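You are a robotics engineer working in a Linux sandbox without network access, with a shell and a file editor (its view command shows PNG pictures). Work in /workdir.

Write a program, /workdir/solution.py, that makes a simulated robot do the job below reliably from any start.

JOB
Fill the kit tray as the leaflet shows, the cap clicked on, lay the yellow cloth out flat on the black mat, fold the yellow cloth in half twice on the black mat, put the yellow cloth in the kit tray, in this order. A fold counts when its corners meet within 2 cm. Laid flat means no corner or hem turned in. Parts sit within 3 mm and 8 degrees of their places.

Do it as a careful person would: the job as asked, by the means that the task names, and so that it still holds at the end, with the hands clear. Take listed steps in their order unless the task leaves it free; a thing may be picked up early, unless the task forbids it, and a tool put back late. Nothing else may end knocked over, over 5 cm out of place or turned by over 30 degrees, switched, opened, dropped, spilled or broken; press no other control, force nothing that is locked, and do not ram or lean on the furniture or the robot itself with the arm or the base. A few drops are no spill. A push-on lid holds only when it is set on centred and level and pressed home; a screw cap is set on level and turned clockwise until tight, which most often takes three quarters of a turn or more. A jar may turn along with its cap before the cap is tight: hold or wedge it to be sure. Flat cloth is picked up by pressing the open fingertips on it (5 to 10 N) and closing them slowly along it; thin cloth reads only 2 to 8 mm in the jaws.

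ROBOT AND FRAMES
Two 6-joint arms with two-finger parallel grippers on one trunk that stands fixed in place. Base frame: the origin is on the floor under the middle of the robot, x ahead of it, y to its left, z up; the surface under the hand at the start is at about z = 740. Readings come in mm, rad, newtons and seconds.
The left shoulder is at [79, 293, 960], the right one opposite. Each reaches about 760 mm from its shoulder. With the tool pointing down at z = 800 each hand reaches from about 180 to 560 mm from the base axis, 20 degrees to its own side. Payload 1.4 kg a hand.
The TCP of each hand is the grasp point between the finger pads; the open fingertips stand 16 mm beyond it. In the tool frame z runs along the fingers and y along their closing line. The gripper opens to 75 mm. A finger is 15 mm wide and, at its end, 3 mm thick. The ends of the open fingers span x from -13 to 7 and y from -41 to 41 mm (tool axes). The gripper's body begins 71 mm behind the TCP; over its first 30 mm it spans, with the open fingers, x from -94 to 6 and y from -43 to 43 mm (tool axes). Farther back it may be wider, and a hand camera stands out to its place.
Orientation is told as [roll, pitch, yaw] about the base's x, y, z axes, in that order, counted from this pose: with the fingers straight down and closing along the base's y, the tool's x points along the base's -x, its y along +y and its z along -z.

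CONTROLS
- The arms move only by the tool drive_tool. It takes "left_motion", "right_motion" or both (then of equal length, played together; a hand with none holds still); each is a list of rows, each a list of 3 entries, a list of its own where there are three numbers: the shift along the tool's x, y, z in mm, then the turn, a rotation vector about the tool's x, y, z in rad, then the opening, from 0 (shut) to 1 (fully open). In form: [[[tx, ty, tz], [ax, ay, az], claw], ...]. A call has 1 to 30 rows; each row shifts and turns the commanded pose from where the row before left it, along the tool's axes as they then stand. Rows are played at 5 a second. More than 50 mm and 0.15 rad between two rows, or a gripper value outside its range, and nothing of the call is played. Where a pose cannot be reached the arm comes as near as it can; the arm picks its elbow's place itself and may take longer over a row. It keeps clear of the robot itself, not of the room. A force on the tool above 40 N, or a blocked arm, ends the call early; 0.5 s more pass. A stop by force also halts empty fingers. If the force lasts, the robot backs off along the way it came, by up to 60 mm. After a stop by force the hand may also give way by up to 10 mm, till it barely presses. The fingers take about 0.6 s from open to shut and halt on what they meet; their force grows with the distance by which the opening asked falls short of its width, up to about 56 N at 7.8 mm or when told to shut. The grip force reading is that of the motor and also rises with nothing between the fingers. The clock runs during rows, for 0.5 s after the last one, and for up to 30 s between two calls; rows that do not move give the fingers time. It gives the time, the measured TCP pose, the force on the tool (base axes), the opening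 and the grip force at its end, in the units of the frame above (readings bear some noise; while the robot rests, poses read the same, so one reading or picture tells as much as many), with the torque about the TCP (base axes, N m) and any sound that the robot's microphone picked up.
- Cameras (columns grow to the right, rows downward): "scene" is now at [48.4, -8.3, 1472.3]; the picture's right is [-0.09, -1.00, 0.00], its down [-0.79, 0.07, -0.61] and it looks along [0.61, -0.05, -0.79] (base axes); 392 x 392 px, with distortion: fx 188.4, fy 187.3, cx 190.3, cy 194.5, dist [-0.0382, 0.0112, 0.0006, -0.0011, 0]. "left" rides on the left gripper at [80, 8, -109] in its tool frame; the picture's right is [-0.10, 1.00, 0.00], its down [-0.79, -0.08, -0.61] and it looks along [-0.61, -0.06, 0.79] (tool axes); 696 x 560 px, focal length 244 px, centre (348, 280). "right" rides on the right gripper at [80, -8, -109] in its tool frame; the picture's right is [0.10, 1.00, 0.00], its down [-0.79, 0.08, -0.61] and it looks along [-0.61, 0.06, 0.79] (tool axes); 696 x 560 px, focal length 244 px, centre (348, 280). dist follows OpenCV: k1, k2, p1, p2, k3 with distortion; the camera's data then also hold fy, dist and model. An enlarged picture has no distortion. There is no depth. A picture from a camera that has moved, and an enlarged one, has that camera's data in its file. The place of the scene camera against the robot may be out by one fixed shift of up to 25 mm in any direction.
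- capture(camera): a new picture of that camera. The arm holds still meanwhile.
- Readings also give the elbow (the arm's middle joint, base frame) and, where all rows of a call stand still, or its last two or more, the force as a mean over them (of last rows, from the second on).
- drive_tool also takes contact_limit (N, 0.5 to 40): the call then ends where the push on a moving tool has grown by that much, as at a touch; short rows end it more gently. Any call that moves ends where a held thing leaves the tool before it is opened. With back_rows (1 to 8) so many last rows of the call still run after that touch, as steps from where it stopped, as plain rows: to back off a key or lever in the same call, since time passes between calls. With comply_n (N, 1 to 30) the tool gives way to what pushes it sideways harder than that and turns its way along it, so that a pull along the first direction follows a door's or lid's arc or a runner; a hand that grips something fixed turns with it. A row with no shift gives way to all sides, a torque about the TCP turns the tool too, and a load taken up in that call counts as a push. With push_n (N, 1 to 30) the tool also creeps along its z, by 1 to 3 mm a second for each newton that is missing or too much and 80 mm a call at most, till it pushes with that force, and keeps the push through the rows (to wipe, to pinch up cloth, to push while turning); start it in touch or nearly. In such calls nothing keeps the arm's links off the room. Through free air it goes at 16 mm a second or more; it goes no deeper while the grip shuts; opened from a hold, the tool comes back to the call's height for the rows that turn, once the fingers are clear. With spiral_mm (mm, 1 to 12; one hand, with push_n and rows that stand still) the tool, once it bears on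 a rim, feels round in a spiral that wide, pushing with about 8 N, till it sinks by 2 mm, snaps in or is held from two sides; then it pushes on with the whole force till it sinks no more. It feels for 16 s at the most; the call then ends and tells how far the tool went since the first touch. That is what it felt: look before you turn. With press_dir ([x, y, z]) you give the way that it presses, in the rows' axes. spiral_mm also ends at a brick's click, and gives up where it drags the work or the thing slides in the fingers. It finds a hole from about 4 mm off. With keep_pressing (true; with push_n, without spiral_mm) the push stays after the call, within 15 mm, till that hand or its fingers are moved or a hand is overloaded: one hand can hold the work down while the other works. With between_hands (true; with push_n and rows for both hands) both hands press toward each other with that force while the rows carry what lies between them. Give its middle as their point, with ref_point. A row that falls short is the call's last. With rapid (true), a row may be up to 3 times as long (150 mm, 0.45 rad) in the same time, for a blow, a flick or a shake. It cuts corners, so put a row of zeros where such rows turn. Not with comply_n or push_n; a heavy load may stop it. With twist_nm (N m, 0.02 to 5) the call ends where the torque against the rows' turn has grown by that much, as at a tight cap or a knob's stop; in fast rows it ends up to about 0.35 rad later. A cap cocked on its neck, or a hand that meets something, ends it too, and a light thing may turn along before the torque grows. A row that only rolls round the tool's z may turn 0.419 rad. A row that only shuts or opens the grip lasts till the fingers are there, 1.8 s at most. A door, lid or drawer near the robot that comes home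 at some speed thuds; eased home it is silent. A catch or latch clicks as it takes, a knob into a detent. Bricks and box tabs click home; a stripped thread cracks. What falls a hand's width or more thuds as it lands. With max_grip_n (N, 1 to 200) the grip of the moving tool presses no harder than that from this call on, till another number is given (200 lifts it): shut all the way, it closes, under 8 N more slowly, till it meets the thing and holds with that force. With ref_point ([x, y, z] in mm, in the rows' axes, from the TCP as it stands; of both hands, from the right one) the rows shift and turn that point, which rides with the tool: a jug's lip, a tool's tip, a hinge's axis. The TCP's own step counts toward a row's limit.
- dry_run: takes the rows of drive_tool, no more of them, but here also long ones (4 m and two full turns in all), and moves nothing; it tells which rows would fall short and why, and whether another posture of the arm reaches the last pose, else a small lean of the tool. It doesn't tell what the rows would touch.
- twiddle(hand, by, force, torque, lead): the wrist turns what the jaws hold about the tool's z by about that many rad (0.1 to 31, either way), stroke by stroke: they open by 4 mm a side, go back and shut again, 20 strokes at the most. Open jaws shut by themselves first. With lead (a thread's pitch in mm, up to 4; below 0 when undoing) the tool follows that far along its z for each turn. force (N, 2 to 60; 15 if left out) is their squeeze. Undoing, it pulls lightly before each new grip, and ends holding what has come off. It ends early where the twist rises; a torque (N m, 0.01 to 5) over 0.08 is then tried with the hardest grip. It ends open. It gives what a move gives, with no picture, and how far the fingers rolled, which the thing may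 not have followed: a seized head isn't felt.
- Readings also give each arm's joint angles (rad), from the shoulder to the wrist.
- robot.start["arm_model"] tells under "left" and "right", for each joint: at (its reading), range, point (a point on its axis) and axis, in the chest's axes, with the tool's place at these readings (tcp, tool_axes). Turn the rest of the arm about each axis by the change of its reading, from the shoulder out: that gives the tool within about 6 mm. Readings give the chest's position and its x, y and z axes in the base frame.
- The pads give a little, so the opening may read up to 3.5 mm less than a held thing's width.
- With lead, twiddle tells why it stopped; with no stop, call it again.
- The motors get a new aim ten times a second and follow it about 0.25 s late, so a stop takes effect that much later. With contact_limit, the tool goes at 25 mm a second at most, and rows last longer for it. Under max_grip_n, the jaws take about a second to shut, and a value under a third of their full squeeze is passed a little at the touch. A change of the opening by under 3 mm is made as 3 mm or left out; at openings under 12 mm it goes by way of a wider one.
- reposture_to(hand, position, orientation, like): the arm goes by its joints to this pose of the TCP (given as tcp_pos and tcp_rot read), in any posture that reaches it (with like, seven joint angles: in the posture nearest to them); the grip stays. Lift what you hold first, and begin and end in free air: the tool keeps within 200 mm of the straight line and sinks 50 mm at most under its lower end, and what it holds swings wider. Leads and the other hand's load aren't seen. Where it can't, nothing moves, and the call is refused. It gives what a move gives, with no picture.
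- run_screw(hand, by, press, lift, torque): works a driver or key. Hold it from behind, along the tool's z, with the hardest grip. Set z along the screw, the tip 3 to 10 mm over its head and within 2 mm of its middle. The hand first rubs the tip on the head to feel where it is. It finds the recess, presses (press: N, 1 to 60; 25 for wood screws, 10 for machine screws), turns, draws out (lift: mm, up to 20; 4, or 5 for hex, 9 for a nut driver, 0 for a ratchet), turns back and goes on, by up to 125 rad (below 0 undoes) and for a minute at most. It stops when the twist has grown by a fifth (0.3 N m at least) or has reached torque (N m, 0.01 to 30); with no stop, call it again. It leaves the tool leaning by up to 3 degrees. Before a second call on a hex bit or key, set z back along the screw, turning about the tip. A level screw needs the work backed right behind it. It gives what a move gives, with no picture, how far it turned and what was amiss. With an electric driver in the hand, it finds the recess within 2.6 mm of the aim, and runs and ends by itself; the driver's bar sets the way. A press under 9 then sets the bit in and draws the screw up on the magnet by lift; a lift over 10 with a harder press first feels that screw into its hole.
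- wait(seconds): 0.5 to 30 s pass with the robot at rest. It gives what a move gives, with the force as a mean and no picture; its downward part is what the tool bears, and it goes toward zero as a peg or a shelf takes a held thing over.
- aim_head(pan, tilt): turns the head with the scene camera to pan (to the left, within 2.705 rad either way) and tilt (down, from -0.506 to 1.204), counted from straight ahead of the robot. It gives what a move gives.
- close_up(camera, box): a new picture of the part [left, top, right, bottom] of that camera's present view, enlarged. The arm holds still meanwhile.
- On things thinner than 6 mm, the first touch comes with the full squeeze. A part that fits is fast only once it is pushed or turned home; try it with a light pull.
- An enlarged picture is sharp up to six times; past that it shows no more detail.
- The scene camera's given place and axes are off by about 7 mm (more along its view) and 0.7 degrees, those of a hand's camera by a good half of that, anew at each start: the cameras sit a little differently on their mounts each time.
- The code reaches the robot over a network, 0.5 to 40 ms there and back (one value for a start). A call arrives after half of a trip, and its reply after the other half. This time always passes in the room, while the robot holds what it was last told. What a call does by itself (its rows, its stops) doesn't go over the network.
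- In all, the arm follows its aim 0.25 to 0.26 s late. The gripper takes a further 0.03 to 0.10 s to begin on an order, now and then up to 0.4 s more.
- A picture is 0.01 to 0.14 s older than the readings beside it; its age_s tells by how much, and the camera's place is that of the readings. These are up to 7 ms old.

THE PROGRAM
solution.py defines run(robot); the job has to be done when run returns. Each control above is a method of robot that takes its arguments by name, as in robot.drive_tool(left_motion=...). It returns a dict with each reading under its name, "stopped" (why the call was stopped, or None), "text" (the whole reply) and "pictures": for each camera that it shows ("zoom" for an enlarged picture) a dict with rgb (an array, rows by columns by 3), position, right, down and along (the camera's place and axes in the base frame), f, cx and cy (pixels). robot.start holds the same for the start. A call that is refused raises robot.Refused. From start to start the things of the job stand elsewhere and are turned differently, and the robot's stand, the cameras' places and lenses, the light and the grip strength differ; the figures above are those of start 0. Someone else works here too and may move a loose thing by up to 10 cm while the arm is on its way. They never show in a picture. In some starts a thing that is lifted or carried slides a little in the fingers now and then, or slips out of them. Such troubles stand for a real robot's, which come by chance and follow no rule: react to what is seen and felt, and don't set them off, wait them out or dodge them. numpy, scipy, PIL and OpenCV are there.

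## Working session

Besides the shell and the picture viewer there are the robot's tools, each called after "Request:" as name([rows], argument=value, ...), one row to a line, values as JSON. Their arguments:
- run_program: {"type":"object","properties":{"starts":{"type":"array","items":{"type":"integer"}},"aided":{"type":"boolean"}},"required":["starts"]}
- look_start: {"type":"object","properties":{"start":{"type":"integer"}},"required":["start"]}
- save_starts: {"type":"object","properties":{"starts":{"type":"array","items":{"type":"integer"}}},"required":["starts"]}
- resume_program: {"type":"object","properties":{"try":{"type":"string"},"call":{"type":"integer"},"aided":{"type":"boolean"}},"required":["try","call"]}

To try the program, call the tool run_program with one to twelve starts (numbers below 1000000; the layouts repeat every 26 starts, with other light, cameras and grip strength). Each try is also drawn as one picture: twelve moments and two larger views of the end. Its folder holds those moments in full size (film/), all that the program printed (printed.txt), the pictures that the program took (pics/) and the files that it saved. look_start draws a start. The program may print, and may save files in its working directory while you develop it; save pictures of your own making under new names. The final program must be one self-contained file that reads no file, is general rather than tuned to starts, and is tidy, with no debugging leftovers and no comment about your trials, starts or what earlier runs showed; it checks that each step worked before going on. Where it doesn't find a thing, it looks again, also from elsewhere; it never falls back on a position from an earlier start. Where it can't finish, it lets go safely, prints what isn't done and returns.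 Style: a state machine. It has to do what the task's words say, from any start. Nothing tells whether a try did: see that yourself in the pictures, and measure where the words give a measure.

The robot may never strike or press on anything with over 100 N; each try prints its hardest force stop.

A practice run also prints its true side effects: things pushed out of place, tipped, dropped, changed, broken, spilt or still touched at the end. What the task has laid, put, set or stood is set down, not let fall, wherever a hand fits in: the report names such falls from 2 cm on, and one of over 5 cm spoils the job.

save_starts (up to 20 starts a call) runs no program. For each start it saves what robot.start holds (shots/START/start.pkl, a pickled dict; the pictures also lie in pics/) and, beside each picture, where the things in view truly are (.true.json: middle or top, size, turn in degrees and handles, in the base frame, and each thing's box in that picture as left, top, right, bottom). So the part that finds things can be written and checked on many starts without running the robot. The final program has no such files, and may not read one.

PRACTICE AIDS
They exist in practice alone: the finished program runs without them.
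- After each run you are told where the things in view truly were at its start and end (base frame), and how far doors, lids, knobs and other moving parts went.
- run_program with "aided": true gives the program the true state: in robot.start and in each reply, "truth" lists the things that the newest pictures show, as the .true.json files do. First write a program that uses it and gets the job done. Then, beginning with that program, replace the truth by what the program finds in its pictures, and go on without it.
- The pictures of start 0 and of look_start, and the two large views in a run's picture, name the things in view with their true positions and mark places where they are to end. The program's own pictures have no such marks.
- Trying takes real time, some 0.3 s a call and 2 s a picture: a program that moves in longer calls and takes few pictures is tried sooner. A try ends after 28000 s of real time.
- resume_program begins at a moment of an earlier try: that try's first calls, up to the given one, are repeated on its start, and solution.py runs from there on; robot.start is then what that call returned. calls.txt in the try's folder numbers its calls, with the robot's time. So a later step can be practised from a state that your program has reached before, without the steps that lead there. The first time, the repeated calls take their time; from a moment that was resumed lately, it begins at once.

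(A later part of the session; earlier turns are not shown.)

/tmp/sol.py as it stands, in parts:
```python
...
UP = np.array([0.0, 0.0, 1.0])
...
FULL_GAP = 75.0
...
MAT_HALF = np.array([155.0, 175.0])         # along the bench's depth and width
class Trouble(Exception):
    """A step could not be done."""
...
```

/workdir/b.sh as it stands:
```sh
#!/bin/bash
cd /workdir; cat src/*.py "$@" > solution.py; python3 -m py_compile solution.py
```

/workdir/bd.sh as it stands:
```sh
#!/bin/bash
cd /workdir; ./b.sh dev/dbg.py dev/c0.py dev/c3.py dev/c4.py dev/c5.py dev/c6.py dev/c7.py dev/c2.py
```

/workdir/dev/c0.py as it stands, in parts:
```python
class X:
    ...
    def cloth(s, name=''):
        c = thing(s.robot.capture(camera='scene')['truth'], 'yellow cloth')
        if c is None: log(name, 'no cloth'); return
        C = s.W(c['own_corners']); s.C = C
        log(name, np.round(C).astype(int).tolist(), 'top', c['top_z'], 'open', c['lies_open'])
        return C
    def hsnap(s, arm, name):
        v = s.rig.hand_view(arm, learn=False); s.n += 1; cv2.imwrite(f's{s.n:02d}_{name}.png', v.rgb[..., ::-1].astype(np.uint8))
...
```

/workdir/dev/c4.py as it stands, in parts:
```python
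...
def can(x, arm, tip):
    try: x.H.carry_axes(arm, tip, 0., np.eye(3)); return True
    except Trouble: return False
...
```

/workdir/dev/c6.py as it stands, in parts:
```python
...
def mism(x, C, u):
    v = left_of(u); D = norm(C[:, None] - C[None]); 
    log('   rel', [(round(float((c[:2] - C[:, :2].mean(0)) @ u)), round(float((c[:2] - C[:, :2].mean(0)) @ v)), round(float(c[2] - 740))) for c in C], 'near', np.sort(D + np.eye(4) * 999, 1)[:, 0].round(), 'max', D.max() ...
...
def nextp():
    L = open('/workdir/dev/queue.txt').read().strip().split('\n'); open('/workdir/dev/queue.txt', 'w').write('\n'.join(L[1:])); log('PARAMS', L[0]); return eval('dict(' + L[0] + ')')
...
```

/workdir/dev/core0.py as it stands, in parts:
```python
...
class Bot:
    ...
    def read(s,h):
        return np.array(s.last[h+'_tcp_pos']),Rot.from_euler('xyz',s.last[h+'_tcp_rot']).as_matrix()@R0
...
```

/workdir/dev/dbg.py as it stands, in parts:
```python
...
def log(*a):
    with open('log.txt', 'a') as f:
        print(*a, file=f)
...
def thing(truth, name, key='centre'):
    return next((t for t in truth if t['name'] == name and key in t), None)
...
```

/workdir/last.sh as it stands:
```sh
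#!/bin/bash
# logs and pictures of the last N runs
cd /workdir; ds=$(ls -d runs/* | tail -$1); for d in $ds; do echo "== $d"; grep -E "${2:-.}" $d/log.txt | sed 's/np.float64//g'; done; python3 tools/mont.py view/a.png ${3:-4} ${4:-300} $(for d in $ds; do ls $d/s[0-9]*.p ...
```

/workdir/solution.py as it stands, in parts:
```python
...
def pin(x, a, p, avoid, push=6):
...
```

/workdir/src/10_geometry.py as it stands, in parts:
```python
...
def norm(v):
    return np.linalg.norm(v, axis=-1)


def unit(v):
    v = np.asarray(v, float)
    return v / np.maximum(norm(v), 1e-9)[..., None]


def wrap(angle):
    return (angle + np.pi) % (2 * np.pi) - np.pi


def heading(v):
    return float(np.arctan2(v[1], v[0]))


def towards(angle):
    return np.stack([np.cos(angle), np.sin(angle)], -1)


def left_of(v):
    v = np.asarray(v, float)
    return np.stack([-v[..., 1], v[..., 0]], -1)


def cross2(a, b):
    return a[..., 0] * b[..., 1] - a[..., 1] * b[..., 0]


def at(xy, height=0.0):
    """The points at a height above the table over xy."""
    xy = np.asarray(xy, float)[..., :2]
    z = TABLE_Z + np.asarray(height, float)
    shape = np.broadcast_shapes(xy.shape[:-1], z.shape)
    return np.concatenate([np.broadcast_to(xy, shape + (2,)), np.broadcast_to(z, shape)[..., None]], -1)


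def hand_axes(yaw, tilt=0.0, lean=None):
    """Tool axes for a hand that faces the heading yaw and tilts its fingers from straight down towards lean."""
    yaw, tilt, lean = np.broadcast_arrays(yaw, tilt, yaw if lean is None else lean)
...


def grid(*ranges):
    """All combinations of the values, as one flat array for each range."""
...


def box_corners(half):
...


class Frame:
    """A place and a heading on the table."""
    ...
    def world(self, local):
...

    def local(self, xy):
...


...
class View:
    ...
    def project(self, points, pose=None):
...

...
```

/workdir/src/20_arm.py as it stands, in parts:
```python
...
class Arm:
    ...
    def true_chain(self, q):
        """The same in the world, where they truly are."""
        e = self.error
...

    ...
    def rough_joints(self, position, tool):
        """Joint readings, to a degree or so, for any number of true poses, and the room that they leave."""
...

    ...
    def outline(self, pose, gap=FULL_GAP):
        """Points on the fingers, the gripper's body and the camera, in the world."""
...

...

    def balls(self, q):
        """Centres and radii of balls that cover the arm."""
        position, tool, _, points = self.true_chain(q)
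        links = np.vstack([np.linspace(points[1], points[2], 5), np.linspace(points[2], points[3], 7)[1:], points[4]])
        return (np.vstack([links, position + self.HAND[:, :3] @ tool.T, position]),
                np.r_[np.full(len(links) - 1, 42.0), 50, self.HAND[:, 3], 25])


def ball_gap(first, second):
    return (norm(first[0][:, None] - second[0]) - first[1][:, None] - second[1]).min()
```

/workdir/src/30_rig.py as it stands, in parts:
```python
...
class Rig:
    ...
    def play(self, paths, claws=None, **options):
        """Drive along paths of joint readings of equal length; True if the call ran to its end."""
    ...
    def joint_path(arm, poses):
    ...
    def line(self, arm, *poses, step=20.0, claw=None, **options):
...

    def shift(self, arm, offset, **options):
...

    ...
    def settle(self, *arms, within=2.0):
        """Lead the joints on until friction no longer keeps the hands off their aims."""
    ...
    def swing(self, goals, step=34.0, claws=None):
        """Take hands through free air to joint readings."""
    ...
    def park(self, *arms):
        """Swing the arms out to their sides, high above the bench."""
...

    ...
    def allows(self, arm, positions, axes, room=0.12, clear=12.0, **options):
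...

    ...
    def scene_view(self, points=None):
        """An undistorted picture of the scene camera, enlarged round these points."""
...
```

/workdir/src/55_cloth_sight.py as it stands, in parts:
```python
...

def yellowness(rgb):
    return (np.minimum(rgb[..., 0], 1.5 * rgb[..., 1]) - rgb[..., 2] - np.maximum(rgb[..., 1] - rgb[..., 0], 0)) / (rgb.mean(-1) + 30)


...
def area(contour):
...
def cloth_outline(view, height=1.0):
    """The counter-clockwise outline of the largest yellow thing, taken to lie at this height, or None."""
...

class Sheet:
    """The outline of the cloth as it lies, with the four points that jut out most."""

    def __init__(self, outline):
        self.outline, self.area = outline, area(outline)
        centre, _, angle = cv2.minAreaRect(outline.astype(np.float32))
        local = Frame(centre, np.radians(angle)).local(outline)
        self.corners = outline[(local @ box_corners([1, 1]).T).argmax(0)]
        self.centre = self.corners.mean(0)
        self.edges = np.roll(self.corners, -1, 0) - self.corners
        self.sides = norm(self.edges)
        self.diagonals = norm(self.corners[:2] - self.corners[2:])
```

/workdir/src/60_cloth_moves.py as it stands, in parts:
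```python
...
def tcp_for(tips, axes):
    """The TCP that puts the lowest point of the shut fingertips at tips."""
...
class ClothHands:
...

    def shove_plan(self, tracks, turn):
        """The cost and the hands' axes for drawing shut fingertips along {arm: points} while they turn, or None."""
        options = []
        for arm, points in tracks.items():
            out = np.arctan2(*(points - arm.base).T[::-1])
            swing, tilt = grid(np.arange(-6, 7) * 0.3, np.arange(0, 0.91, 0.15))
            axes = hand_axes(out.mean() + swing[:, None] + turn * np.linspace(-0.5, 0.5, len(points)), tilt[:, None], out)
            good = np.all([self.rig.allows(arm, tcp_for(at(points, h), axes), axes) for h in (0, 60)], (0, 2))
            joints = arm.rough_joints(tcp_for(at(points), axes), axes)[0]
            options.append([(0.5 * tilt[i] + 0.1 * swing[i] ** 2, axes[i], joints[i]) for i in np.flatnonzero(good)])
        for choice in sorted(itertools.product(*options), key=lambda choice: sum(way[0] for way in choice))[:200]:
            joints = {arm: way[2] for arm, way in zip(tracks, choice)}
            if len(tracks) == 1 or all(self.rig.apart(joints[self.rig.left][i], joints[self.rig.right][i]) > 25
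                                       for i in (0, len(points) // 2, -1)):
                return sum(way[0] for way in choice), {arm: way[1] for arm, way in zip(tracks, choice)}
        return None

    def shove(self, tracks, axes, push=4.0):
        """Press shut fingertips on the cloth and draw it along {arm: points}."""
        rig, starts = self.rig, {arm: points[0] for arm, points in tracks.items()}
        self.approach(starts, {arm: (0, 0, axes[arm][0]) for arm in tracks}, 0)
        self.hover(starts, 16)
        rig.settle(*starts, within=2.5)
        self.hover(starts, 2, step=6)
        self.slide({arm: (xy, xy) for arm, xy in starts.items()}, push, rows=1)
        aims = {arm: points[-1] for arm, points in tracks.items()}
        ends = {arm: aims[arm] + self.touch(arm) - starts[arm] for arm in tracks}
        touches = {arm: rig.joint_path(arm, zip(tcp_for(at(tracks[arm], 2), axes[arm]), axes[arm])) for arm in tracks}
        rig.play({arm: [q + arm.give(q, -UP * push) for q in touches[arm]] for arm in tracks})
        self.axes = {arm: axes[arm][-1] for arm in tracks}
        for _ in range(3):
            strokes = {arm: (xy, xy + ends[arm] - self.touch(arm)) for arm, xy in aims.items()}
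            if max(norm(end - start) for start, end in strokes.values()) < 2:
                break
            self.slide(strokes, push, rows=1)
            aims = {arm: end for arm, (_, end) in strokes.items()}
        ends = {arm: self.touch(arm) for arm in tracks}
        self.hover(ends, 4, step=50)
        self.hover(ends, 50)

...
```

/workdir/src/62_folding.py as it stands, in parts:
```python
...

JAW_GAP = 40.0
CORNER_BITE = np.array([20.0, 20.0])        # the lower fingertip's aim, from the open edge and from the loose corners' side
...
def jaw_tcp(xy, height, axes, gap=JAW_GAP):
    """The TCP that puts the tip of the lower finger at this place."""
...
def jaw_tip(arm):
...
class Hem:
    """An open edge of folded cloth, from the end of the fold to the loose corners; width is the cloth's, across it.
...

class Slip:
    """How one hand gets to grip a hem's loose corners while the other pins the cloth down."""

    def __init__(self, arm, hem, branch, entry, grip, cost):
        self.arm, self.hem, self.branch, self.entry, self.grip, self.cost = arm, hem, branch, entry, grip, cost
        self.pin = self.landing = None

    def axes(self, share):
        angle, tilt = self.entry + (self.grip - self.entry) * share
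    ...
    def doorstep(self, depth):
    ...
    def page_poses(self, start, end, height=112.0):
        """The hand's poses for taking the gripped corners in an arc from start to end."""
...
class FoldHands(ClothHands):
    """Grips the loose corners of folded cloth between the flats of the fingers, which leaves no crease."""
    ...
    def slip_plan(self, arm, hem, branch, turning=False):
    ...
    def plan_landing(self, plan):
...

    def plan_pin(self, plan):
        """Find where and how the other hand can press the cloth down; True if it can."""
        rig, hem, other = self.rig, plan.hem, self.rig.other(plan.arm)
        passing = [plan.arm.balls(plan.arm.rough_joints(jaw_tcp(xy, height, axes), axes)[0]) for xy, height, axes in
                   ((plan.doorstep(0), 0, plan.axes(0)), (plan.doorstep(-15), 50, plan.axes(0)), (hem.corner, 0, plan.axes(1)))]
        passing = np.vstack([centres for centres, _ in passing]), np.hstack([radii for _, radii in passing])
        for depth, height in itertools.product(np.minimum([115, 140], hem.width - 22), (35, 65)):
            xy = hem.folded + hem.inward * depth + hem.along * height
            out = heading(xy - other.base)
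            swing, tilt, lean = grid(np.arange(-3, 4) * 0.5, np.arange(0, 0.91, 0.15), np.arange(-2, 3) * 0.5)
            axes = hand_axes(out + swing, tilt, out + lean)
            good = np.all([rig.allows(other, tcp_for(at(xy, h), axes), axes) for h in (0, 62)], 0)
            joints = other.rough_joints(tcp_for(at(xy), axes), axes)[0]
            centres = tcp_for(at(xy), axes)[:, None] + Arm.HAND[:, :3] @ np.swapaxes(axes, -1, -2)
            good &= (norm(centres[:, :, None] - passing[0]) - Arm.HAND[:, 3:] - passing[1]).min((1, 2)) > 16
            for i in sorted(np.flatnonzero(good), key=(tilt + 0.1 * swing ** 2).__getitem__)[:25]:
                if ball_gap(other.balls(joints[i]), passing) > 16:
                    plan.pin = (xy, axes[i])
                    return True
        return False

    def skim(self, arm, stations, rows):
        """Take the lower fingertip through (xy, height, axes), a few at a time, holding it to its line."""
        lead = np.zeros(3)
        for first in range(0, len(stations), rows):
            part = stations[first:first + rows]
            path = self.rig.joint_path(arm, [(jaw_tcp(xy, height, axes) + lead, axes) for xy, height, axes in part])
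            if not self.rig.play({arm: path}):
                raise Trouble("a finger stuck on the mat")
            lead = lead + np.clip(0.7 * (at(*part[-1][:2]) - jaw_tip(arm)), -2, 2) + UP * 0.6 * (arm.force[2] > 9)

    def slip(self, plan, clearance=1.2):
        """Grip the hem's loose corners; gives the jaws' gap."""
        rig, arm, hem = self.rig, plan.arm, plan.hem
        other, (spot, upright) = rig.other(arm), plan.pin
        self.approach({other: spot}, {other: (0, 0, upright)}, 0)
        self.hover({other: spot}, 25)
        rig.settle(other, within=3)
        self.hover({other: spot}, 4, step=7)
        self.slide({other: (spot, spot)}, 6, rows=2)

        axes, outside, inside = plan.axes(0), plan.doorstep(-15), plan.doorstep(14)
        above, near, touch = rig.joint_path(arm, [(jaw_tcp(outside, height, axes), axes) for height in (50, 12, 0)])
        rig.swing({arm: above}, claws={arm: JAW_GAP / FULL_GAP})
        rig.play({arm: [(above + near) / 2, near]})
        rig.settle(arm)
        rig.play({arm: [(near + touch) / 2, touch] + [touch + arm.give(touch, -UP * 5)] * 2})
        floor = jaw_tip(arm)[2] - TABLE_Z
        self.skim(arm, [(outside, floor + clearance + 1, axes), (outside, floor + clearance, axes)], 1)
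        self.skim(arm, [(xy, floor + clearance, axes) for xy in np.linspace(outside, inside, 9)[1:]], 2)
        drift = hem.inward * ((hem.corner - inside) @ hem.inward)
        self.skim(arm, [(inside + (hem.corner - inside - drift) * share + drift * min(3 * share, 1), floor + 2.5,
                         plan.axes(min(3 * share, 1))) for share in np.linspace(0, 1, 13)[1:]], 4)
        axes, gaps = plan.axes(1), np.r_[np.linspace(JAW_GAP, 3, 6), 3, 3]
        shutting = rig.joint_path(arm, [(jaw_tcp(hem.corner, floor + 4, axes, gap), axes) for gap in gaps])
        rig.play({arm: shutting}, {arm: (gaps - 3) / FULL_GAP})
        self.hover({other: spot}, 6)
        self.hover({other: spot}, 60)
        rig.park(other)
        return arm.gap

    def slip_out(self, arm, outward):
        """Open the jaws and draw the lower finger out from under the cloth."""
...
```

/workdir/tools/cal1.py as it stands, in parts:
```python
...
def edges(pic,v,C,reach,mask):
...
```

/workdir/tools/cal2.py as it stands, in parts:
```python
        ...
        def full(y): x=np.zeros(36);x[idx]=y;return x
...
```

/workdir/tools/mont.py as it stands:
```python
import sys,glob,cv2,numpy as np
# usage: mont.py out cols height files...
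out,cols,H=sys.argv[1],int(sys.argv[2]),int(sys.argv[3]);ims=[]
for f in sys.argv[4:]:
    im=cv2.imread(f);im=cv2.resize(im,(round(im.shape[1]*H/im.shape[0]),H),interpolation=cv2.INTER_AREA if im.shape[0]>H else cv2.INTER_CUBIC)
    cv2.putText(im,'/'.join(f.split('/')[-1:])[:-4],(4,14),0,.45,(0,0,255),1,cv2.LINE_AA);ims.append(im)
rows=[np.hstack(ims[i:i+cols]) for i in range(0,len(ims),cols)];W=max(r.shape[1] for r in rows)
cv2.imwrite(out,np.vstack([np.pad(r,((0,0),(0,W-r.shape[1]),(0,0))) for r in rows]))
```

```bash
cd /workdir; python3 - <<'EOF'
s = open('src/55_cloth_sight.py').read()
i = s.index('class Sheet:')
s = s[:i] + '''class Sheet:
    """The outline of the cloth as it lies, and the four-sided shape that fits it.

    Seen along the heading nearest to yaw, the corners are far left, near left, near right and far right."""

    def __init__(self, outline, yaw=0.0):
        self.outline, self.area = outline, area(outline)
        centre, _, angle = cv2.minAreaRect(outline.astype(np.float32))
        frame = Frame(centre, yaw + wrap(4 * (np.radians(angle) - yaw)) / 4)
        self.tips = (frame.local(outline) @ box_corners([1, 1]).T).argmax(0)
        lines = []
        for first, last in zip(self.tips, np.roll(self.tips, -1)):
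            count = max((last - first) % len(outline), 12)
            points = outline[(first + np.arange(count // 10, count - count // 10)) % len(outline)]
            fit = cv2.fitLine(points.astype(np.float32), cv2.DIST_HUBER, 1.0, 0.01, 0.01).ravel().astype(float)
            along = fit[:2] * np.sign(fit[:2] @ (points[-1] - points[0]))
            lines.append((fit[2:] + left_of(along) * OUTLINE_BLUR, along))
        self.corners = np.array([a + u * cross2(b - a, v) / max(cross2(u, v), 0.3)
                                 for (a, u), (b, v) in zip(lines[-1:] + lines, lines)])
        self.centre = self.corners.mean(0)
        self.edges = np.roll(self.corners, -1, 0) - self.corners
        self.sides = norm(self.edges)
        self.diagonals = norm(self.corners[:2] - self.corners[2:])
        self.frame = Frame(self.centre, heading(self.edges[2] - self.edges[0] + left_of(self.edges[1] - self.edges[3])))
        self.half = np.array([self.sides[::2].mean(), self.sides[1::2].mean()]) / 2
'''
s = s.replace('''def yellowness(rgb):''','''OUTLINE_BLUR = 1.5                          # outlines in pictures lie this far outside the cloth


def yellowness(rgb):''')
open('src/55_cloth_sight.py','w').write(s)

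s = open('src/60_cloth_moves.py').read()
s = s.replace('''    def shove_plan(self, tracks, turn):
        """The cost and the hands' axes for drawing shut fingertips along {arm: points} while they turn, or None."""''','''    def shove_plan(self, tracks, turn):
        """The cost and the hands' axes for drawing fingertips along {arm: points} while they turn, or None.

        A hand that does it alone has its jaws open, so both of its fingertips must be level."""''')
s = s.replace('''            swing, tilt = grid(np.arange(-6, 7) * 0.3, np.arange(0, 0.91, 0.15))
            axes = hand_axes(out.mean() + swing[:, None] + turn * np.linspace(-0.5, 0.5, len(points)), tilt[:, None], out)''','''            swing, tilt = grid(np.arange(-6, 7) * 0.3, np.arange(0, 0.91, 0.15))
            axes = hand_axes(out.mean() + swing[:, None] + turn * np.linspace(-0.5, 0.5, len(points)), tilt[:, None],
                             out if len(tracks) == 2 else None)''')
s = s.replace('''"""Press shut fingertips on the cloth and draw it along {arm: points}."""''','''"""Press the fingertips on the cloth and draw it along {arm: points}."""''')
s = s.replace("for arm in tracks}, 0)","for arm in tracks}, 0 if len(tracks) == 2 else 64)")
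open('src/60_cloth_moves.py','w').write(s)

s = open('src/62_folding.py').read()
s = s.replace('''class Slip:''','''def hem_of(corners, folded, loose):
    """The hem between two of a four-sided cloth's corners."""
    across = corners[(2 * folded - loose) % 4] - corners[folded], corners[(2 * loose - folded) % 4] - corners[loose]
    return Hem(corners[folded], corners[loose], unit(across[0] + across[1]), norm(across[1]))


class Slip:''')
s = s.replace('''    def skim(self''','''    def best_slip(self, corners, hems, arms, turning):
        """The cheapest way to grip the loose corners by one of the hems (pairs of corner numbers), or None."""
        plans = []
        for (folded, loose), arm in itertools.product(hems, arms):
            hem = hem_of(corners, folded, loose)
            for branch in (hem.sense,) if turning else (1, -1):
                plan = self.slip_plan(arm, hem, branch, turning)
                if plan is not None:
                    plan.ends = (folded, loose)
                    plans.append(plan)
        return next((plan for plan in sorted(plans, key=lambda plan: plan.cost) if self.plan_pin(plan)), None)

    def places(self, frame, half, turns):
        """(Effort, frame) for the places on the mat that a cloth of this half size could take, nearest first."""
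        mat, places = self.rig.mat, []
        for x, y, turn in zip(*grid(np.arange(-90, 91, 15), np.arange(-105, 106, 15), turns)):
            place = Frame(mat.world([x, y]), frame.yaw + turn)
            if (np.abs(mat.local(place.world(box_corners(half)))) < MAT_HALF - 5).all():
                places.append((norm(place.xy - frame.xy) / 200 + 0.6 * abs(turn), place))
        return sorted(places, key=lambda place: place[0])

    def shift_plan(self, start, end, grips):
        """Tracks and axes for sliding the cloth from one frame to another by fingertips at {arm: point in it}."""
        turn = wrap(end.yaw - start.yaw)
        shares = np.linspace(0, 1, int(max(abs(turn) / 0.09, norm(end.xy - start.xy) / 12)) + 2)
        frames = [Frame(start.xy + (end.xy - start.xy) * share, start.yaw + turn * share) for share in shares]
        tracks = {arm: np.array([frame.world(point) for frame in frames]) for arm, point in grips.items()}
        plan = self.shove_plan(tracks, turn)
        return plan and (tracks, plan[1])

    def skim(self''')
open('src/62_folding.py','w').write(s)
EOF
cat > dev/c7.py <<'EOF'
def register(x):
    rig = x.rig; M = rig.mat; t = thing(x.T, 'kit tray'); c = x.W(t['centre'])[:2] if t else M.world([131, 328])
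    rig.obstacles['tray'] = (Frame(c, M.yaw), np.array([95, 125.]), 30); x.tray = Frame(c, M.yaw)
def sheet(x, yaw, name, h=3):
    rig = x.rig; v = rig.scene_view(at(rig.mat.world(box_corners(MAT_HALF + 10)))); S = Sheet(cloth_outline(v, h), yaw); C = x.cloth(name)
    x.n += 1; im = v.rgb[..., ::-1].astype(np.uint8).copy()
    for c in C: cv2.circle(im, tuple(int(k) for k in v.project(c)), 4, (255, 0, 0), 1)
    cv2.imwrite(f's{x.n:02d}_{name}.png', im); log('  S', S.corners.round().tolist(), S.sides.round(), 'call', x.robot.n); mism(x, C, towards(yaw)); return S
def fold2(x, short=0, height=112, hems=((1, 0), (2, 3)), more=0):
    rig = x.rig; H = x.H = FoldHands(rig); l, r = rig.arms; register(x); S = sheet(x, 0, 'strip')
    plan = H.best_slip(S.corners, hems, rig.arms, True)
    if plan is None or plan.cost > .7:
        best = (9, None)
        for effort, place in H.places(S.frame, S.half, np.arange(-6, 7) * .15):
            if effort > best[0]: break
            p = H.best_slip(place.world(box_corners(S.half)), hems, rig.arms, True)
            sh = p and effort + 2 * p.cost < best[0] and H.shift_plan(S.frame, place, {l: [0, 95], r: [0, -95]})
            if sh: best = (effort + 2 * p.cost, place, sh, p.cost)
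        log('place', best[0], best[1].xy, best[1].yaw, best[3]); H.shove(*best[2]); rig.park(l, r); S = sheet(x, best[1].yaw, 'shoved')
        plan = H.best_slip(S.corners, hems, rig.arms, True)
    log('plan', plan.arm.name, plan.ends, plan.entry, plan.grip, np.array(plan.landing), round(plan.cost, 2)); a = plan.arm; hem = plan.hem
    log('gap', H.slip(plan)); C = x.cloth('gripped'); mv = np.argsort((C[:, :2] - hem.loose) @ hem.inward); F = np.array([hem.inward, hem.along]); log('  corners from tip', ((C[mv[:2], :2] - jaw_tip(a)[:2]) @ F.T).round().tolist(), 'tip off', (jaw_tip(a)[:2] - hem.corner) @ F.T)
    end = hem.corner + hem.inward * (hem.width - 2 * CORNER_BITE[0] - short); poses = plan.page_poses(hem.corner, end, height); K = C[mv[2:], :2].mean(0)
    for part in (poses[:5], poses[5:8], poses[8:]):
        rig.line(a, *part); C = x.cloth('  turn'); log('  slid', ((C[mv[2:], :2].mean(0) - K) @ F.T).round())
    rig.settle(a); mism(x, x.cloth('over'), hem.inward); H.slip_out(a, hem.inward); rig.park(a); S = sheet(x, S.frame.yaw, 'pad', 5); return S, plan
EOF
cat > dev/c2.py <<'EOF'
@guard
def run(robot):
    x = X(robot, '/workdir/runs/009_start14/state.pkl'); P = nextp(); globals()[P.pop('f')](x, **P)
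EOF
./bd.sh; cat > dev/queue.txt <<'EOF'
f='fold2', hems=((2,3),)
f='fold2', hems=((1,0),)
EOF
```

```text
(no output)
```

Request:
resume_program(try="runs/050_start14", call=383, aided=true)

```text
start 14: the program ran to its end; ended at 669 s after 19 calls; force stops 1, the hardest at 40 N; side effects: care cloth is still touched; picture: runs/100_start14/film.png
truly, at the start (base frame, mm): screen spray middle [640.0, -219.0, 784.0], turned -47.0 degrees; dust brush middle [585.0, -173.0, 776.0], turned 101.0 degrees; swab tube middle [591.0, -88.0, 773.0], turned 122.0 degrees; spray cap middle [489.0, -113.0, 753.0], turned 57.0 degrees; yellow cloth middle [362.0, 198.0, 759.0], its own corners [[320.0, 298.0, 741.0], [368.0, 220.0, 741.0], [449.0, 172.0, 757.0], [278.0, 156.0, 741.0]], 30% lying open; black mat top [422.0, -135.0, 740.0], turned -90.0 degrees; kit tray top [545.0, 154.0, 744.0], turned -90.0 degrees; kit tray middle [545.0, 185.0, 755.0], turned -90.0 degrees; thumb nut middle [555.0, -355.0, 745.0], turned -90.0 degrees; thumb nut middle [607.0, -355.0, 745.0], turned -90.0 degrees; face plate middle [635.0, -470.0, 755.0], turned -90.0 degrees; panel rest middle [635.0, -470.0, 746.0], turned -90.0 degrees
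truly, at the end (base frame, mm): screen spray middle [370.0, -478.0, 784.0], turned -85.0 degrees; yellow cloth middle [415.0, -134.0, 743.0], its own corners [[473.0, -261.0, 753.0], [465.0, -259.0, 749.0], [476.0, -10.0, 741.0], [466.0, -12.0, 754.0]], 51% lying open; black mat top [422.0, -135.0, 740.0], turned -90.0 degrees; thumb nut middle [555.0, -355.0, 745.0], turned -90.0 degrees; thumb nut middle [607.0, -355.0, 745.0], turned -90.0 degrees; thumb nut middle [659.0, -355.0, 745.0], turned -90.0 degrees; panel rest middle [635.0, -470.0, 746.0], turned -90.0 degrees; face plate middle [635.0, -470.0, 755.0], turned -90.0 degrees; kit tray middle [552.0, 193.0, 755.0], turned -89.0 degrees
```

```bash
cd /workdir; ./last.sh 1 . 4 400 | cut -c1-200
```

```text
== runs/100_start14
PARAMS f='fold2', hems=((2,3),)
strip [[471, -238, 753], [463, -236, 749], [474, 13, 741], [464, 11, 754]] top 754.0 open 0.51
  S [[476.0, 18.0], [353.0, 17.0], [348.0, -236.0], [475.0, -242.0]] [123. 252. 127. 260.] call 3
   rel [(3, -126, 13), (-5, -124, 9), (6, 126, 1), (-4, 124, 14)] near [ 9.  9. 17. 17.] max 251.0
plan right (2, 3) [0.7 0.9] [0.7 0.9] [0.8 0.1] 0.13
CRASH 1867, in fold2
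    log('gap', H.slip(plan)); C = x.cloth('gripped'); mv = np.argsort((C[:, :2] - hem.loose) @ hem.inward); F = np.array([hem.inward, hem.along]); log('  corners from tip', ((C[mv[:2], :2] - jaw_tip(a
               ~~~~~~^^^^^^
  File "solution.py", line 1392, in slip
    self.skim(arm, [(xy, floor + clearance, axes) for xy in np.linspace(outside, inside, 9)[1:]], 2)
    ~~~~~~~~~^^^^^^^^^^^^^^^^^^^^^^^^^^^^^^^^^^^^^^^^^^^^^^^^^^^^^^^^^^^^^^^^^^^^^^^^^^^^^^^^^^^^^^^
  File "solution.py", line 1371, in skim
    raise Trouble("a finger stuck on the mat")
<run_path>.Trouble: a finger stuck on the mat
```

View /workdir/view/a.png

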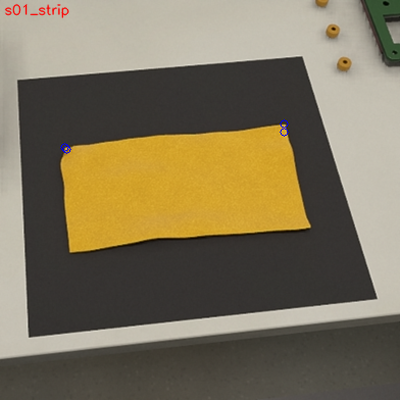

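```bash
cd /workdir; grep drive_tool runs/100*/spy.txt | sed 's/right joints allow.*of: \[[^]]*\]//' | cut -c1-260 | tail -9; grep drive_tool runs/099*/spy.txt | sed 's/right joints allow.*of: \[[^]]*\]//' | cut -c1-200 | sed -n 10,24p
```

```text
11 662.1 drive_tool {'right_motion': 16}   [[331.5, -238.2, 812.7], 40.1, [-0.8, -1.0, 2.0]]
12 663.0 drive_tool {'right_motion': 2}   [[329.9, -237.4, 774.5], 40.1, [-1.2, -1.8, 3.9]]
13 663.9 drive_tool {'right_motion': 1}   [[328.3, -236.8, 773.9], 40.1, [-1.0, -1.2, 0.6]]
14 664.6 drive_tool {'right_motion': 1}   [[331.9, -237.6, 775.7], 40.1, [0.1, -0.9, -0.4]]
15 666.0 drive_tool {'right_motion': 4}   [[329.9, -237.6, 764.3], 39.8, [-1.1, -1.9, 9.5]]
16 666.7 drive_tool {'right_motion': 1}   [[333.7, -237.9, 769.0], 40.1, [-1.0, 1.2, -4.5]]
17 667.4 drive_tool {'right_motion': 1}   [[331.1, -237.3, 765.2], 40.0, [-1.2, -0.7, 2.9]]
18 668.4 drive_tool {'right_motion': 2}   [[334.3, -235.8, 765.4], 40.0, [-4.3, -1.7, 0.2]]
19 669.3 drive_tool {'right_motion': 2} stopped in row 2 (right hand): the force on the tool passed its limit at 40 N (the readings are from after the stop); the commanded pose is now the measured one  | stops so far: 1, the hardest at 40 N | stopped in row 2 
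15 665.6 drive_tool {'right_motion': 2}   [[331.0, -239.4, 765.8], 40.1, [-0.9, -0.9, 2.6]]
16 666.5 drive_tool {'right_motion': 2}   [[330.6, -240.1, 764.7], 39.9, [-1.1, -0.4, 8.5]]
17 667.5 drive_tool {'right_motion': 2}   [[330.1, -239.8, 764.3], 39.7, [-0.9, -1.2, 6.7]]
18 668.4 drive_tool {'right_motion': 2}   [[333.5, -239.6, 766.7], 40.1, [0.1, 0.6, -3.4]]
19 669.1 drive_tool {'right_motion': 1}   [[333.5, -239.8, 766.6], 40.1, [0.0, 0.6, -1.6]]
20 669.9 drive_tool {'right_motion': 1}   [[328.5, -239.5, 765.1], 40.1, [0.5, 0.0, 2.5]]
21 670.8 drive_tool {'right_motion': 2}   [[338.1, -236.4, 766.0], 40.1, [-0.6, -0.9, 3.6]]
22 671.8 drive_tool {'right_motion': 2}   [[339.8, -233.2, 765.1], 40.1, [-3.4, -2.9, 3.0]]
23 672.7 drive_tool {'right_motion': 2}   [[343.4, -228.5, 765.2], 40.1, [-9.3, -8.0, 11.4]]
24 673.6 drive_tool {'right_motion': 2}   [[356.2, -219.1, 765.2], 40.1, [-2.1, -1.3, -0.2]]
27 675.1 drive_tool {'right_motion': 4}   [[388.8, -235.5, 765.8], 40.1, [-3.9, 0.8, 3.4]]
28 676.4 drive_tool {'right_motion': 4}   [[424.8, -235.0, 766.9], 40.1, [-3.3, -0.1, 2.2]]
29 677.8 drive_tool {'right_motion': 4}   [[459.0, -235.4, 766.5], 40.1, [-3.9, 0.0, 2.4]]
32 679.6 drive_tool {'right_motion': 6}   [[452.2, -241.3, 759.2], 2.6, [1.6, -0.8, 2.0]]
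33 680.3 drive_tool {'right_motion': 1}   [[451.5, -242.2, 759.7], 2.6, [2.2, 0.8, 0.0]]
```

```bash
cd /workdir; python3 - <<'EOF'
s = open('src/62_folding.py').read()
a = s.index('    def skim(self'); b = s.index('    def slip(self')
s = s[:a] + '''    def skim(self, arm, stations, rows):
        """Take the lower fingertip through (xy, height, axes), a few at a time, holding it to its line.

        A fingertip that touches the mat digs in, so it is raised a little whenever it does."""
        lead, first, raised = np.zeros(3), 0, 0.0
        while first < len(stations):
            part = stations[first:first + rows]
            path = self.rig.joint_path(arm, [(jaw_tcp(xy, height + raised, axes) + lead, axes) for xy, height, axes in part])
            if self.rig.play({arm: path}, contact_limit=16):
                lead = lead + np.clip(0.6 * (at(part[-1][0], part[-1][1] + raised) - jaw_tip(arm)), -1.5, 1.5)
                first, raised = first + rows, raised + 0.7 * (arm.force[2] > 8)
            else:
                raised += 1.0
                self.rig.shift(arm, UP * 2)
            if raised > 4:
                raise Trouble("a finger stuck on the mat")

''' + s[b:]
s = s.replace('''        self.skim(arm, [(outside, floor + clearance + 1, axes), (outside, floor + clearance, axes)], 1)
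        self.skim(arm, [(xy, floor + clearance, axes) for xy in np.linspace(outside, inside, 9)[1:]], 2)
''','''        heights = floor + clearance + np.array([2.5, 2, 1, 0.5, 0, 0, 0, 0, 0, 0.5, 1, 1])
        self.skim(arm, [(xy, height, axes) for xy, height in zip(np.linspace(outside, inside, 12), heights)], 2)
''').replace("floor + 2.5,", "floor + 3.5,").replace("plan.doorstep(-15), plan.doorstep(14)", "plan.doorstep(-20), plan.doorstep(14)").replace("clearance=1.2","clearance=2.5")
open('src/62_folding.py','w').write(s)
s = open('dev/c7.py').read().replace("more=0", "cl=2.5").replace("H.slip(plan)", "H.slip(plan, cl)")
open('dev/c7.py','w').write(s)
EOF
./bd.sh; cat > dev/queue.txt <<'EOF'
f='fold2', hems=((2,3),), cl=2.5
f='fold2', hems=((2,3),), cl=4, height=122
EOF
```

```text
(no output)
```

Request:
resume_program(try="runs/050_start14", call=383, aided=true)

```text
start 14: the program ran to its end; ended at 711 s after 46 calls; force stops 0; side effects: none; picture: runs/101_start14/film.png
truly, at the start (base frame, mm): screen spray middle [640.0, -219.0, 784.0], turned -47.0 degrees; dust brush middle [585.0, -173.0, 776.0], turned 101.0 degrees; swab tube middle [591.0, -88.0, 773.0], turned 122.0 degrees; spray cap middle [489.0, -113.0, 753.0], turned 57.0 degrees; yellow cloth middle [362.0, 198.0, 759.0], its own corners [[320.0, 298.0, 741.0], [368.0, 220.0, 741.0], [449.0, 172.0, 757.0], [278.0, 156.0, 741.0]], 30% lying open; black mat top [422.0, -135.0, 740.0], turned -90.0 degrees; kit tray top [545.0, 154.0, 744.0], turned -90.0 degrees; kit tray middle [545.0, 185.0, 755.0], turned -90.0 degrees; thumb nut middle [555.0, -355.0, 745.0], turned -90.0 degrees; thumb nut middle [607.0, -355.0, 745.0], turned -90.0 degrees; face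 plate middle [635.0, -470.0, 755.0], turned -90.0 degrees; panel rest middle [635.0, -470.0, 746.0], turned -90.0 degrees
truly, at the end (base frame, mm): screen spray middle [370.0, -478.0, 784.0], turned -85.0 degrees; dust brush middle [298.0, -479.0, 776.0], turned 49.0 degrees; swab tube middle [359.0, -549.0, 773.0], turned 61.0 degrees; spray cap middle [300.0, -551.0, 753.0], turned -3.0 degrees; yellow cloth middle [423.0, -67.0, 746.0], its own corners [[477.0, -4.0, 747.0], [488.0, -17.0, 744.0], [473.0, -4.0, 741.0], [464.0, -8.0, 752.0]], 29% lying open; black mat top [422.0, -135.0, 740.0], turned -90.0 degrees; kit tray top [553.0, 162.0, 744.0], turned -89.0 degrees
```

Request:
resume_program(try="runs/050_start14", call=383, aided=true)

```text
start 14: the program ran to its end; ended at 710 s after 44 calls; force stops 0; side effects: none; picture: runs/102_start14/film.png
truly, at the start (base frame, mm): screen spray middle [640.0, -219.0, 784.0], turned -47.0 degrees; dust brush middle [585.0, -173.0, 776.0], turned 101.0 degrees; swab tube middle [591.0, -88.0, 773.0], turned 122.0 degrees; spray cap middle [489.0, -113.0, 753.0], turned 57.0 degrees; yellow cloth middle [362.0, 198.0, 759.0], its own corners [[320.0, 298.0, 741.0], [368.0, 220.0, 741.0], [449.0, 172.0, 757.0], [278.0, 156.0, 741.0]], 30% lying open; black mat top [422.0, -135.0, 740.0], turned -90.0 degrees; kit tray top [545.0, 154.0, 744.0], turned -90.0 degrees; kit tray middle [545.0, 185.0, 755.0], turned -90.0 degrees; thumb nut middle [555.0, -355.0, 745.0], turned -90.0 degrees; thumb nut middle [607.0, -355.0, 745.0], turned -90.0 degrees; face plate middle [635.0, -470.0, 755.0], turned -90.0 degrees; panel rest middle [635.0, -470.0, 746.0], turned -90.0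 degrees
truly, at the end (base frame, mm): screen spray middle [370.0, -478.0, 784.0], turned -85.0 degrees; dust brush middle [298.0, -479.0, 776.0], turned 49.0 degrees; swab tube middle [359.0, -549.0, 773.0], turned 61.0 degrees; spray cap middle [300.0, -551.0, 753.0], turned -3.0 degrees; yellow cloth middle [424.0, -69.0, 746.0], its own corners [[492.0, -16.0, 743.0], [496.0, -31.0, 741.0], [474.0, -6.0, 741.0], [469.0, -5.0, 752.0]], 29% lying open; black mat top [422.0, -135.0, 740.0], turned -90.0 degrees; kit tray top [553.0, 162.0, 744.0], turned -89.0 degrees
```

```bash
cd /workdir; ./last.sh 2 . 4 400 | cut -c1-200; grep -c stopped runs/10[12]*/spy.txt
```

```text
== runs/101_start14
PARAMS f='fold2', hems=((2,3),), cl=2.5
strip [[471, -238, 753], [463, -236, 749], [474, 13, 741], [464, 11, 754]] top 754.0 open 0.51
  S [[476.0, 19.0], [353.0, 17.0], [348.0, -235.0], [475.0, -242.0]] [123. 252. 127. 260.] call 3
   rel [(3, -126, 13), (-5, -124, 9), (6, 126, 1), (-4, 124, 14)] near [ 9.  9. 17. 17.] max 251.0
plan right (2, 3) [0.7 0.9] [0.7 0.9] [0.8 0.1] 0.13
gap 2.3
gripped [[484, -218, 752], [482, -214, 750], [474, 13, 741], [464, 11, 754]] top 769.0 open 0.48
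  corners from tip [[2.0, 27.0], [6.0, 25.0]] tip off [1.74 1.61]
  turn [[482, -102, 852], [480, -103, 843], [472, 16, 741], [462, 13, 754]] top 852.0 open 0.33
  slid [ 2. -2.]
  turn [[478, -6, 802], [476, -11, 796], [472, 18, 741], [462, 15, 754]] top 824.0 open 0.27
  slid [ 4. -2.]
  turn [[466, 16, 750], [482, 5, 741], [472, 18, 741], [461, 14, 750]] top 781.0 open 0.28
  slid [ 4. -3.]
over [[466, 15, 750], [484, 5, 741], [472, 18, 741], [462, 14, 751]] top 779.0 open 0.28
   rel [(2, 5, 10), (-8, -13, 1), (5, -1, 1), (1, 9, 11)] near [ 4. 18. 11.  4.] max 26.0
pad [[475, 19, 747], [486, 6, 744], [471, 19, 741], [462, 15, 752]] top 771.0 open 0.29
  S [[491.0, 26.0], [342.0, 11.0], [358.0, -113.0], [488.0, -105.0]] [150. 125. 130. 131.] call 46
   rel [(1, 4, 7), (13, -9, 4), (-3, 4, 1), (-12, 0, 12)] near [ 7. 17.  7. 14.] max 27.0
== runs/102_start14
PARAMS f='fold2', hems=((2,3),), cl=4, height=122
strip [[471, -238, 753], [463, -236, 749], [474, 13, 741], [464, 11, 754]] top 754.0 open 0.51
  S [[476.0, 18.0], [353.0, 17.0], [348.0, -236.0], [475.0, -242.0]] [123. 252. 127. 260.] call 3
   rel [(3, -126, 13), (-5, -124, 9), (6, 126, 1), (-4, 124, 14)] near [ 9.  9. 17. 17.] max 251.0
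plan right (2, 3) [0.7 0.9] [0.7 0.9] [0.8 0.1] 0.13
gap 1.8
gripped [[500, -199, 749], [497, -194, 746], [474, 13, 741], [464, 11, 754]] top 770.0 open 0.47
  corners from tip [[22.0, 47.0], [27.0, 43.0]] tip off [ 0.66 -1.95]
  turn [[501, -107, 841], [495, -123, 838], [472, 15, 741], [462, 12, 754]] top 859.0 open 0.33
  slid [ 1. -2.]
  turn [[494, -9, 787], [489, -17, 783], [472, 15, 741], [462, 12, 754]] top 827.0 open 0.28
  slid [ 1. -2.]
  turn [[489, 8, 746], [491, -6, 746], [472, 17, 741], [461, 12, 753]] top 771.0 open 0.28
  slid [ 2. -3.]
over [[489, 8, 746], [491, -6, 746], [472, 17, 741], [461, 12, 753]] top 771.0 open 0.28
   rel [(0, -11, 6), (-14, -13, 6), (9, 6, 1), (4, 17, 13)] near [14. 14. 17. 17.] max 36.0
pad [[490, 7, 743], [494, -8, 741], [472, 17, 741], [467, 18, 752]] top 765.0 open 0.29
  S [[499.0, 23.0], [342.0, 14.0], [356.0, -109.0], [487.0, -110.0]] [158. 123. 131. 134.] call 44
   rel [(9, -1, 3), (13, -16, 1), (-9, 8, 1), (-14, 9, 12)] near [16. 16. 12. 12.] max 39.0
runs/101_start14/spy.txt:0
runs/102_start14/spy.txt:0
```

View /workdir/view/a.png

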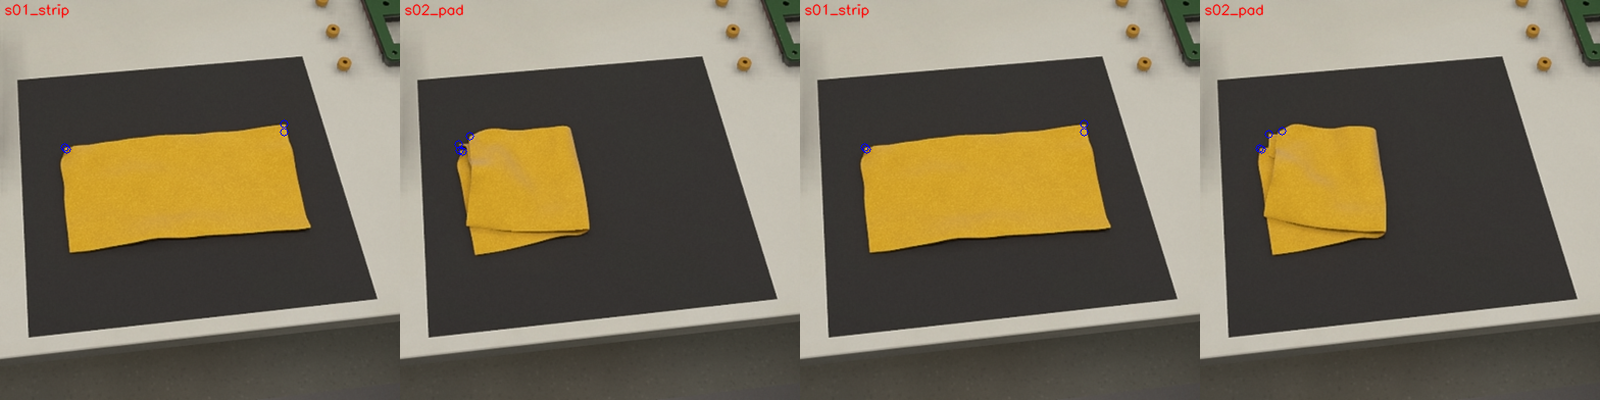

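```bash
cd /workdir; python3 - <<'EOF'
s = open('src/20_arm.py').read()
a = s.index('    def balls(self, q):'); b = s.index('def ball_gap')
s = s[:a] + '''    def hand_balls(self, gap):
        """Like HAND, with the fingers as they stand at this gap."""
        finger = np.array([[-3, 1.5, 8, 11], [-9, 4, -14, 15], [-20, 9, -45, 25]]) + [0, gap / 2, 0, 0]
        return np.vstack([finger, finger * [1, -1, 1, 1], self.HAND[2:]])

    def balls(self, q, gap=None):
        """Centres and radii of balls that cover the arm; they fit the fingers closely if their gap is given."""
        position, tool, _, points = self.true_chain(q)
        links = np.vstack([np.linspace(points[1], points[2], 5), np.linspace(points[2], points[3], 7)[1:], points[4]])
        hand = np.vstack([self.HAND, [0, 0, 0, 25]]) if gap is None else self.hand_balls(gap)
        return (np.vstack([links, position + hand[:, :3] @ tool.T]), np.r_[np.full(len(links) - 1, 42.0), 50, hand[:, 3]])


''' + s[b:]
open('src/20_arm.py','w').write(s)
s = open('src/62_folding.py').read()
a = s.index('    def plan_pin(self'); b = s.index('    def best_slip(')
s = s[:a] + '''    def plan_pin(self, plan):
        """Find where and how the other hand can press the cloth down, close to the fold's end; True if it can."""
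        rig, hem, arm, other = self.rig, plan.hem, plan.arm, self.rig.other(plan.arm)
        stations = [(plan.doorstep(-20), 50, 0), (plan.doorstep(14), 0, 0)]
        stations += [(hem.corner - hem.along * back, 0, 1) for back in (60, 30, 0)]
        passing = [arm.balls(arm.rough_joints(jaw_tcp(xy, height, plan.axes(share)), plan.axes(share))[0], JAW_GAP)
                   for xy, height, share in stations]
        passing = np.vstack([centres for centres, _ in passing]), np.hstack([radii for _, radii in passing])
        hand = other.hand_balls(0)
        for depth in self.DEPTHS:
            xy = hem.folded + hem.inward * depth + hem.along * 16
            out = heading(xy - other.base)
            swing, tilt, lean = grid(np.arange(-4, 5) * 0.4, np.arange(0, 0.91, 0.15), np.arange(-3, 4) * 0.4)
            axes = hand_axes(out + swing, tilt, out + lean)
            good = np.all([rig.allows(other, tcp_for(at(xy, h), axes), axes, skim=8) for h in (0, 62)], 0)
            joints = other.rough_joints(tcp_for(at(xy), axes), axes)[0]
            centres = tcp_for(at(xy), axes)[:, None] + hand[:, :3] @ np.swapaxes(axes, -1, -2)
            good &= (norm(centres[:, :, None] - passing[0]) - hand[:, 3:] - passing[1]).min((1, 2)) > 10
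            for i in sorted(np.flatnonzero(good), key=(tilt + 0.1 * swing ** 2).__getitem__)[:25]:
                if ball_gap(other.balls(joints[i], 0), passing) > 10:
                    plan.pin, plan.cost = (xy, axes[i]), plan.cost + (depth - 65) / 60
                    return True
        return False

    DEPTHS = (65, 75, 85, 100)

''' + s[b:]
s = s.replace("JAW_GAP = 40.0", "JAW_GAP = 28.0")
s = s.replace("        rig.swing({arm: above}, claws={arm: JAW_GAP / FULL_GAP})\n", "        rig.swing({arm: above}, claws={arm: JAW_GAP / FULL_GAP})\n")
s = s.replace("        drift = hem", "        SPY('in')\n        drift = hem").replace("        axes, gaps = plan.axes(1)", "        SPY('slid')\n        axes, gaps = plan.axes(1)")
open('src/62_folding.py','w').write(s)
s = open('dev/c7.py').read().replace("cl=2.5", "cl=2.2, al=None, dep=None").replace("    log('plan', plan.arm", "    if al: plan.grip = np.array(al); H.plan_landing(plan); H.plan_pin(plan)\n    global SPY; SPY = lambda n: (x.cloth(n), x.hsnap(plan.arm, n)); log('pin', ((plan.pin[0] - plan.hem.folded) @ plan.hem.inward).round(), plan.pin[1][:, 2])\n    log('plan', plan.arm").replace("    plan = H.best_slip(S.corners, hems, rig.arms, True)\n    if plan is None or plan.cost > .7", "    if dep: H.DEPTHS = dep\n    plan = H.best_slip(S.corners, hems, rig.arms, True)\n    if plan is None or plan.cost > .9")
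open('dev/c7.py','w').write(s)
EOF
./bd.sh; cat > dev/queue.txt <<'EOF'
f='fold2', hems=((2,3),)
f='fold2', hems=((2,3),), al=(1.0, .9)
EOF
```

```text
(no output)
```

Request:
resume_program(try="runs/050_start14", call=383, aided=true)

```text
start 14: the program ran to its end; ended at 712 s after 48 calls; force stops 0; side effects: none; picture: runs/103_start14/film.png
truly, at the start (base frame, mm): screen spray middle [640.0, -219.0, 784.0], turned -47.0 degrees; dust brush middle [585.0, -173.0, 776.0], turned 101.0 degrees; swab tube middle [591.0, -88.0, 773.0], turned 122.0 degrees; spray cap middle [489.0, -113.0, 753.0], turned 57.0 degrees; yellow cloth middle [362.0, 198.0, 759.0], its own corners [[320.0, 298.0, 741.0], [368.0, 220.0, 741.0], [449.0, 172.0, 757.0], [278.0, 156.0, 741.0]], 30% lying open; black mat top [422.0, -135.0, 740.0], turned -90.0 degrees; kit tray top [545.0, 154.0, 744.0], turned -90.0 degrees; kit tray middle [545.0, 185.0, 755.0], turned -90.0 degrees; thumb nut middle [555.0, -355.0, 745.0], turned -90.0 degrees; thumb nut middle [607.0, -355.0, 745.0], turned -90.0 degrees; face plate middle [635.0, -470.0, 755.0], turned -90.0 degrees; panel rest middle [635.0, -470.0, 746.0], turned -90.0 degrees
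truly, at the end (base frame, mm): screen spray middle [370.0, -478.0, 784.0], turned -85.0 degrees; dust brush middle [298.0, -479.0, 776.0], turned 49.0 degrees; swab tube middle [359.0, -549.0, 773.0], turned 61.0 degrees; spray cap middle [300.0, -551.0, 753.0], turned -3.0 degrees; yellow cloth middle [426.0, -72.0, 746.0], its own corners [[466.0, -3.0, 762.0], [471.0, -7.0, 756.0], [474.0, -4.0, 741.0], [464.0, -9.0, 754.0]], 27% lying open; black mat top [422.0, -135.0, 740.0], turned -90.0 degrees; kit tray top [553.0, 162.0, 744.0], turned -89.0 degrees
```

Request:
resume_program(try="runs/050_start14", call=383, aided=true)

```text
start 14: the program ran to its end; ended at 698 s after 39 calls; force stops 0; side effects: care cloth is still touched; picture: runs/104_start14/film.png
truly, at the start (base frame, mm): screen spray middle [640.0, -219.0, 784.0], turned -47.0 degrees; dust brush middle [585.0, -173.0, 776.0], turned 101.0 degrees; swab tube middle [591.0, -88.0, 773.0], turned 122.0 degrees; spray cap middle [489.0, -113.0, 753.0], turned 57.0 degrees; yellow cloth middle [362.0, 198.0, 759.0], its own corners [[320.0, 298.0, 741.0], [368.0, 220.0, 741.0], [449.0, 172.0, 757.0], [278.0, 156.0, 741.0]], 30% lying open; black mat top [422.0, -135.0, 740.0], turned -90.0 degrees; kit tray top [545.0, 154.0, 744.0], turned -90.0 degrees; kit tray middle [545.0, 185.0, 755.0], turned -90.0 degrees; thumb nut middle [555.0, -355.0, 745.0], turned -90.0 degrees; thumb nut middle [607.0, -355.0, 745.0], turned -90.0 degrees; face plate middle [635.0, -470.0, 755.0], turned -90.0 degrees; panel rest middle [635.0, -470.0, 746.0], turned -90.0 degrees
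truly, at the end (base frame, mm): screen spray middle [370.0, -478.0, 784.0], turned -85.0 degrees; dust brush middle [298.0, -479.0, 776.0], turned 49.0 degrees; swab tube middle [359.0, -549.0, 773.0], turned 61.0 degrees; spray cap middle [300.0, -551.0, 753.0], turned -3.0 degrees; yellow cloth middle [422.0, -73.0, 760.0], its own corners [[469.0, -33.0, 828.0], [471.0, -34.0, 828.0], [475.0, -11.0, 741.0], [466.0, -15.0, 755.0]], 25% lying open; black mat top [422.0, -135.0, 740.0], turned -90.0 degrees; kit tray top [553.0, 162.0, 744.0], turned -89.0 degrees; kit tray middle [552.0, 193.0, 755.0], turned -89.0 degrees; thumb nut middle [555.0, -355.0, 745.0], turned -90.0 degrees; thumb nut middle [607.0, -355.0, 745.0], turned -90.0 degrees; thumb nut middle [659.0, -355.0, 745.0], turned -90.0 degrees; thumb nut middle [711.0, -355.0, 745.0], turned -90.0 degrees; care kit leaflet middle [855.0, 77.0, 873.0], turned -81.0 degrees
```

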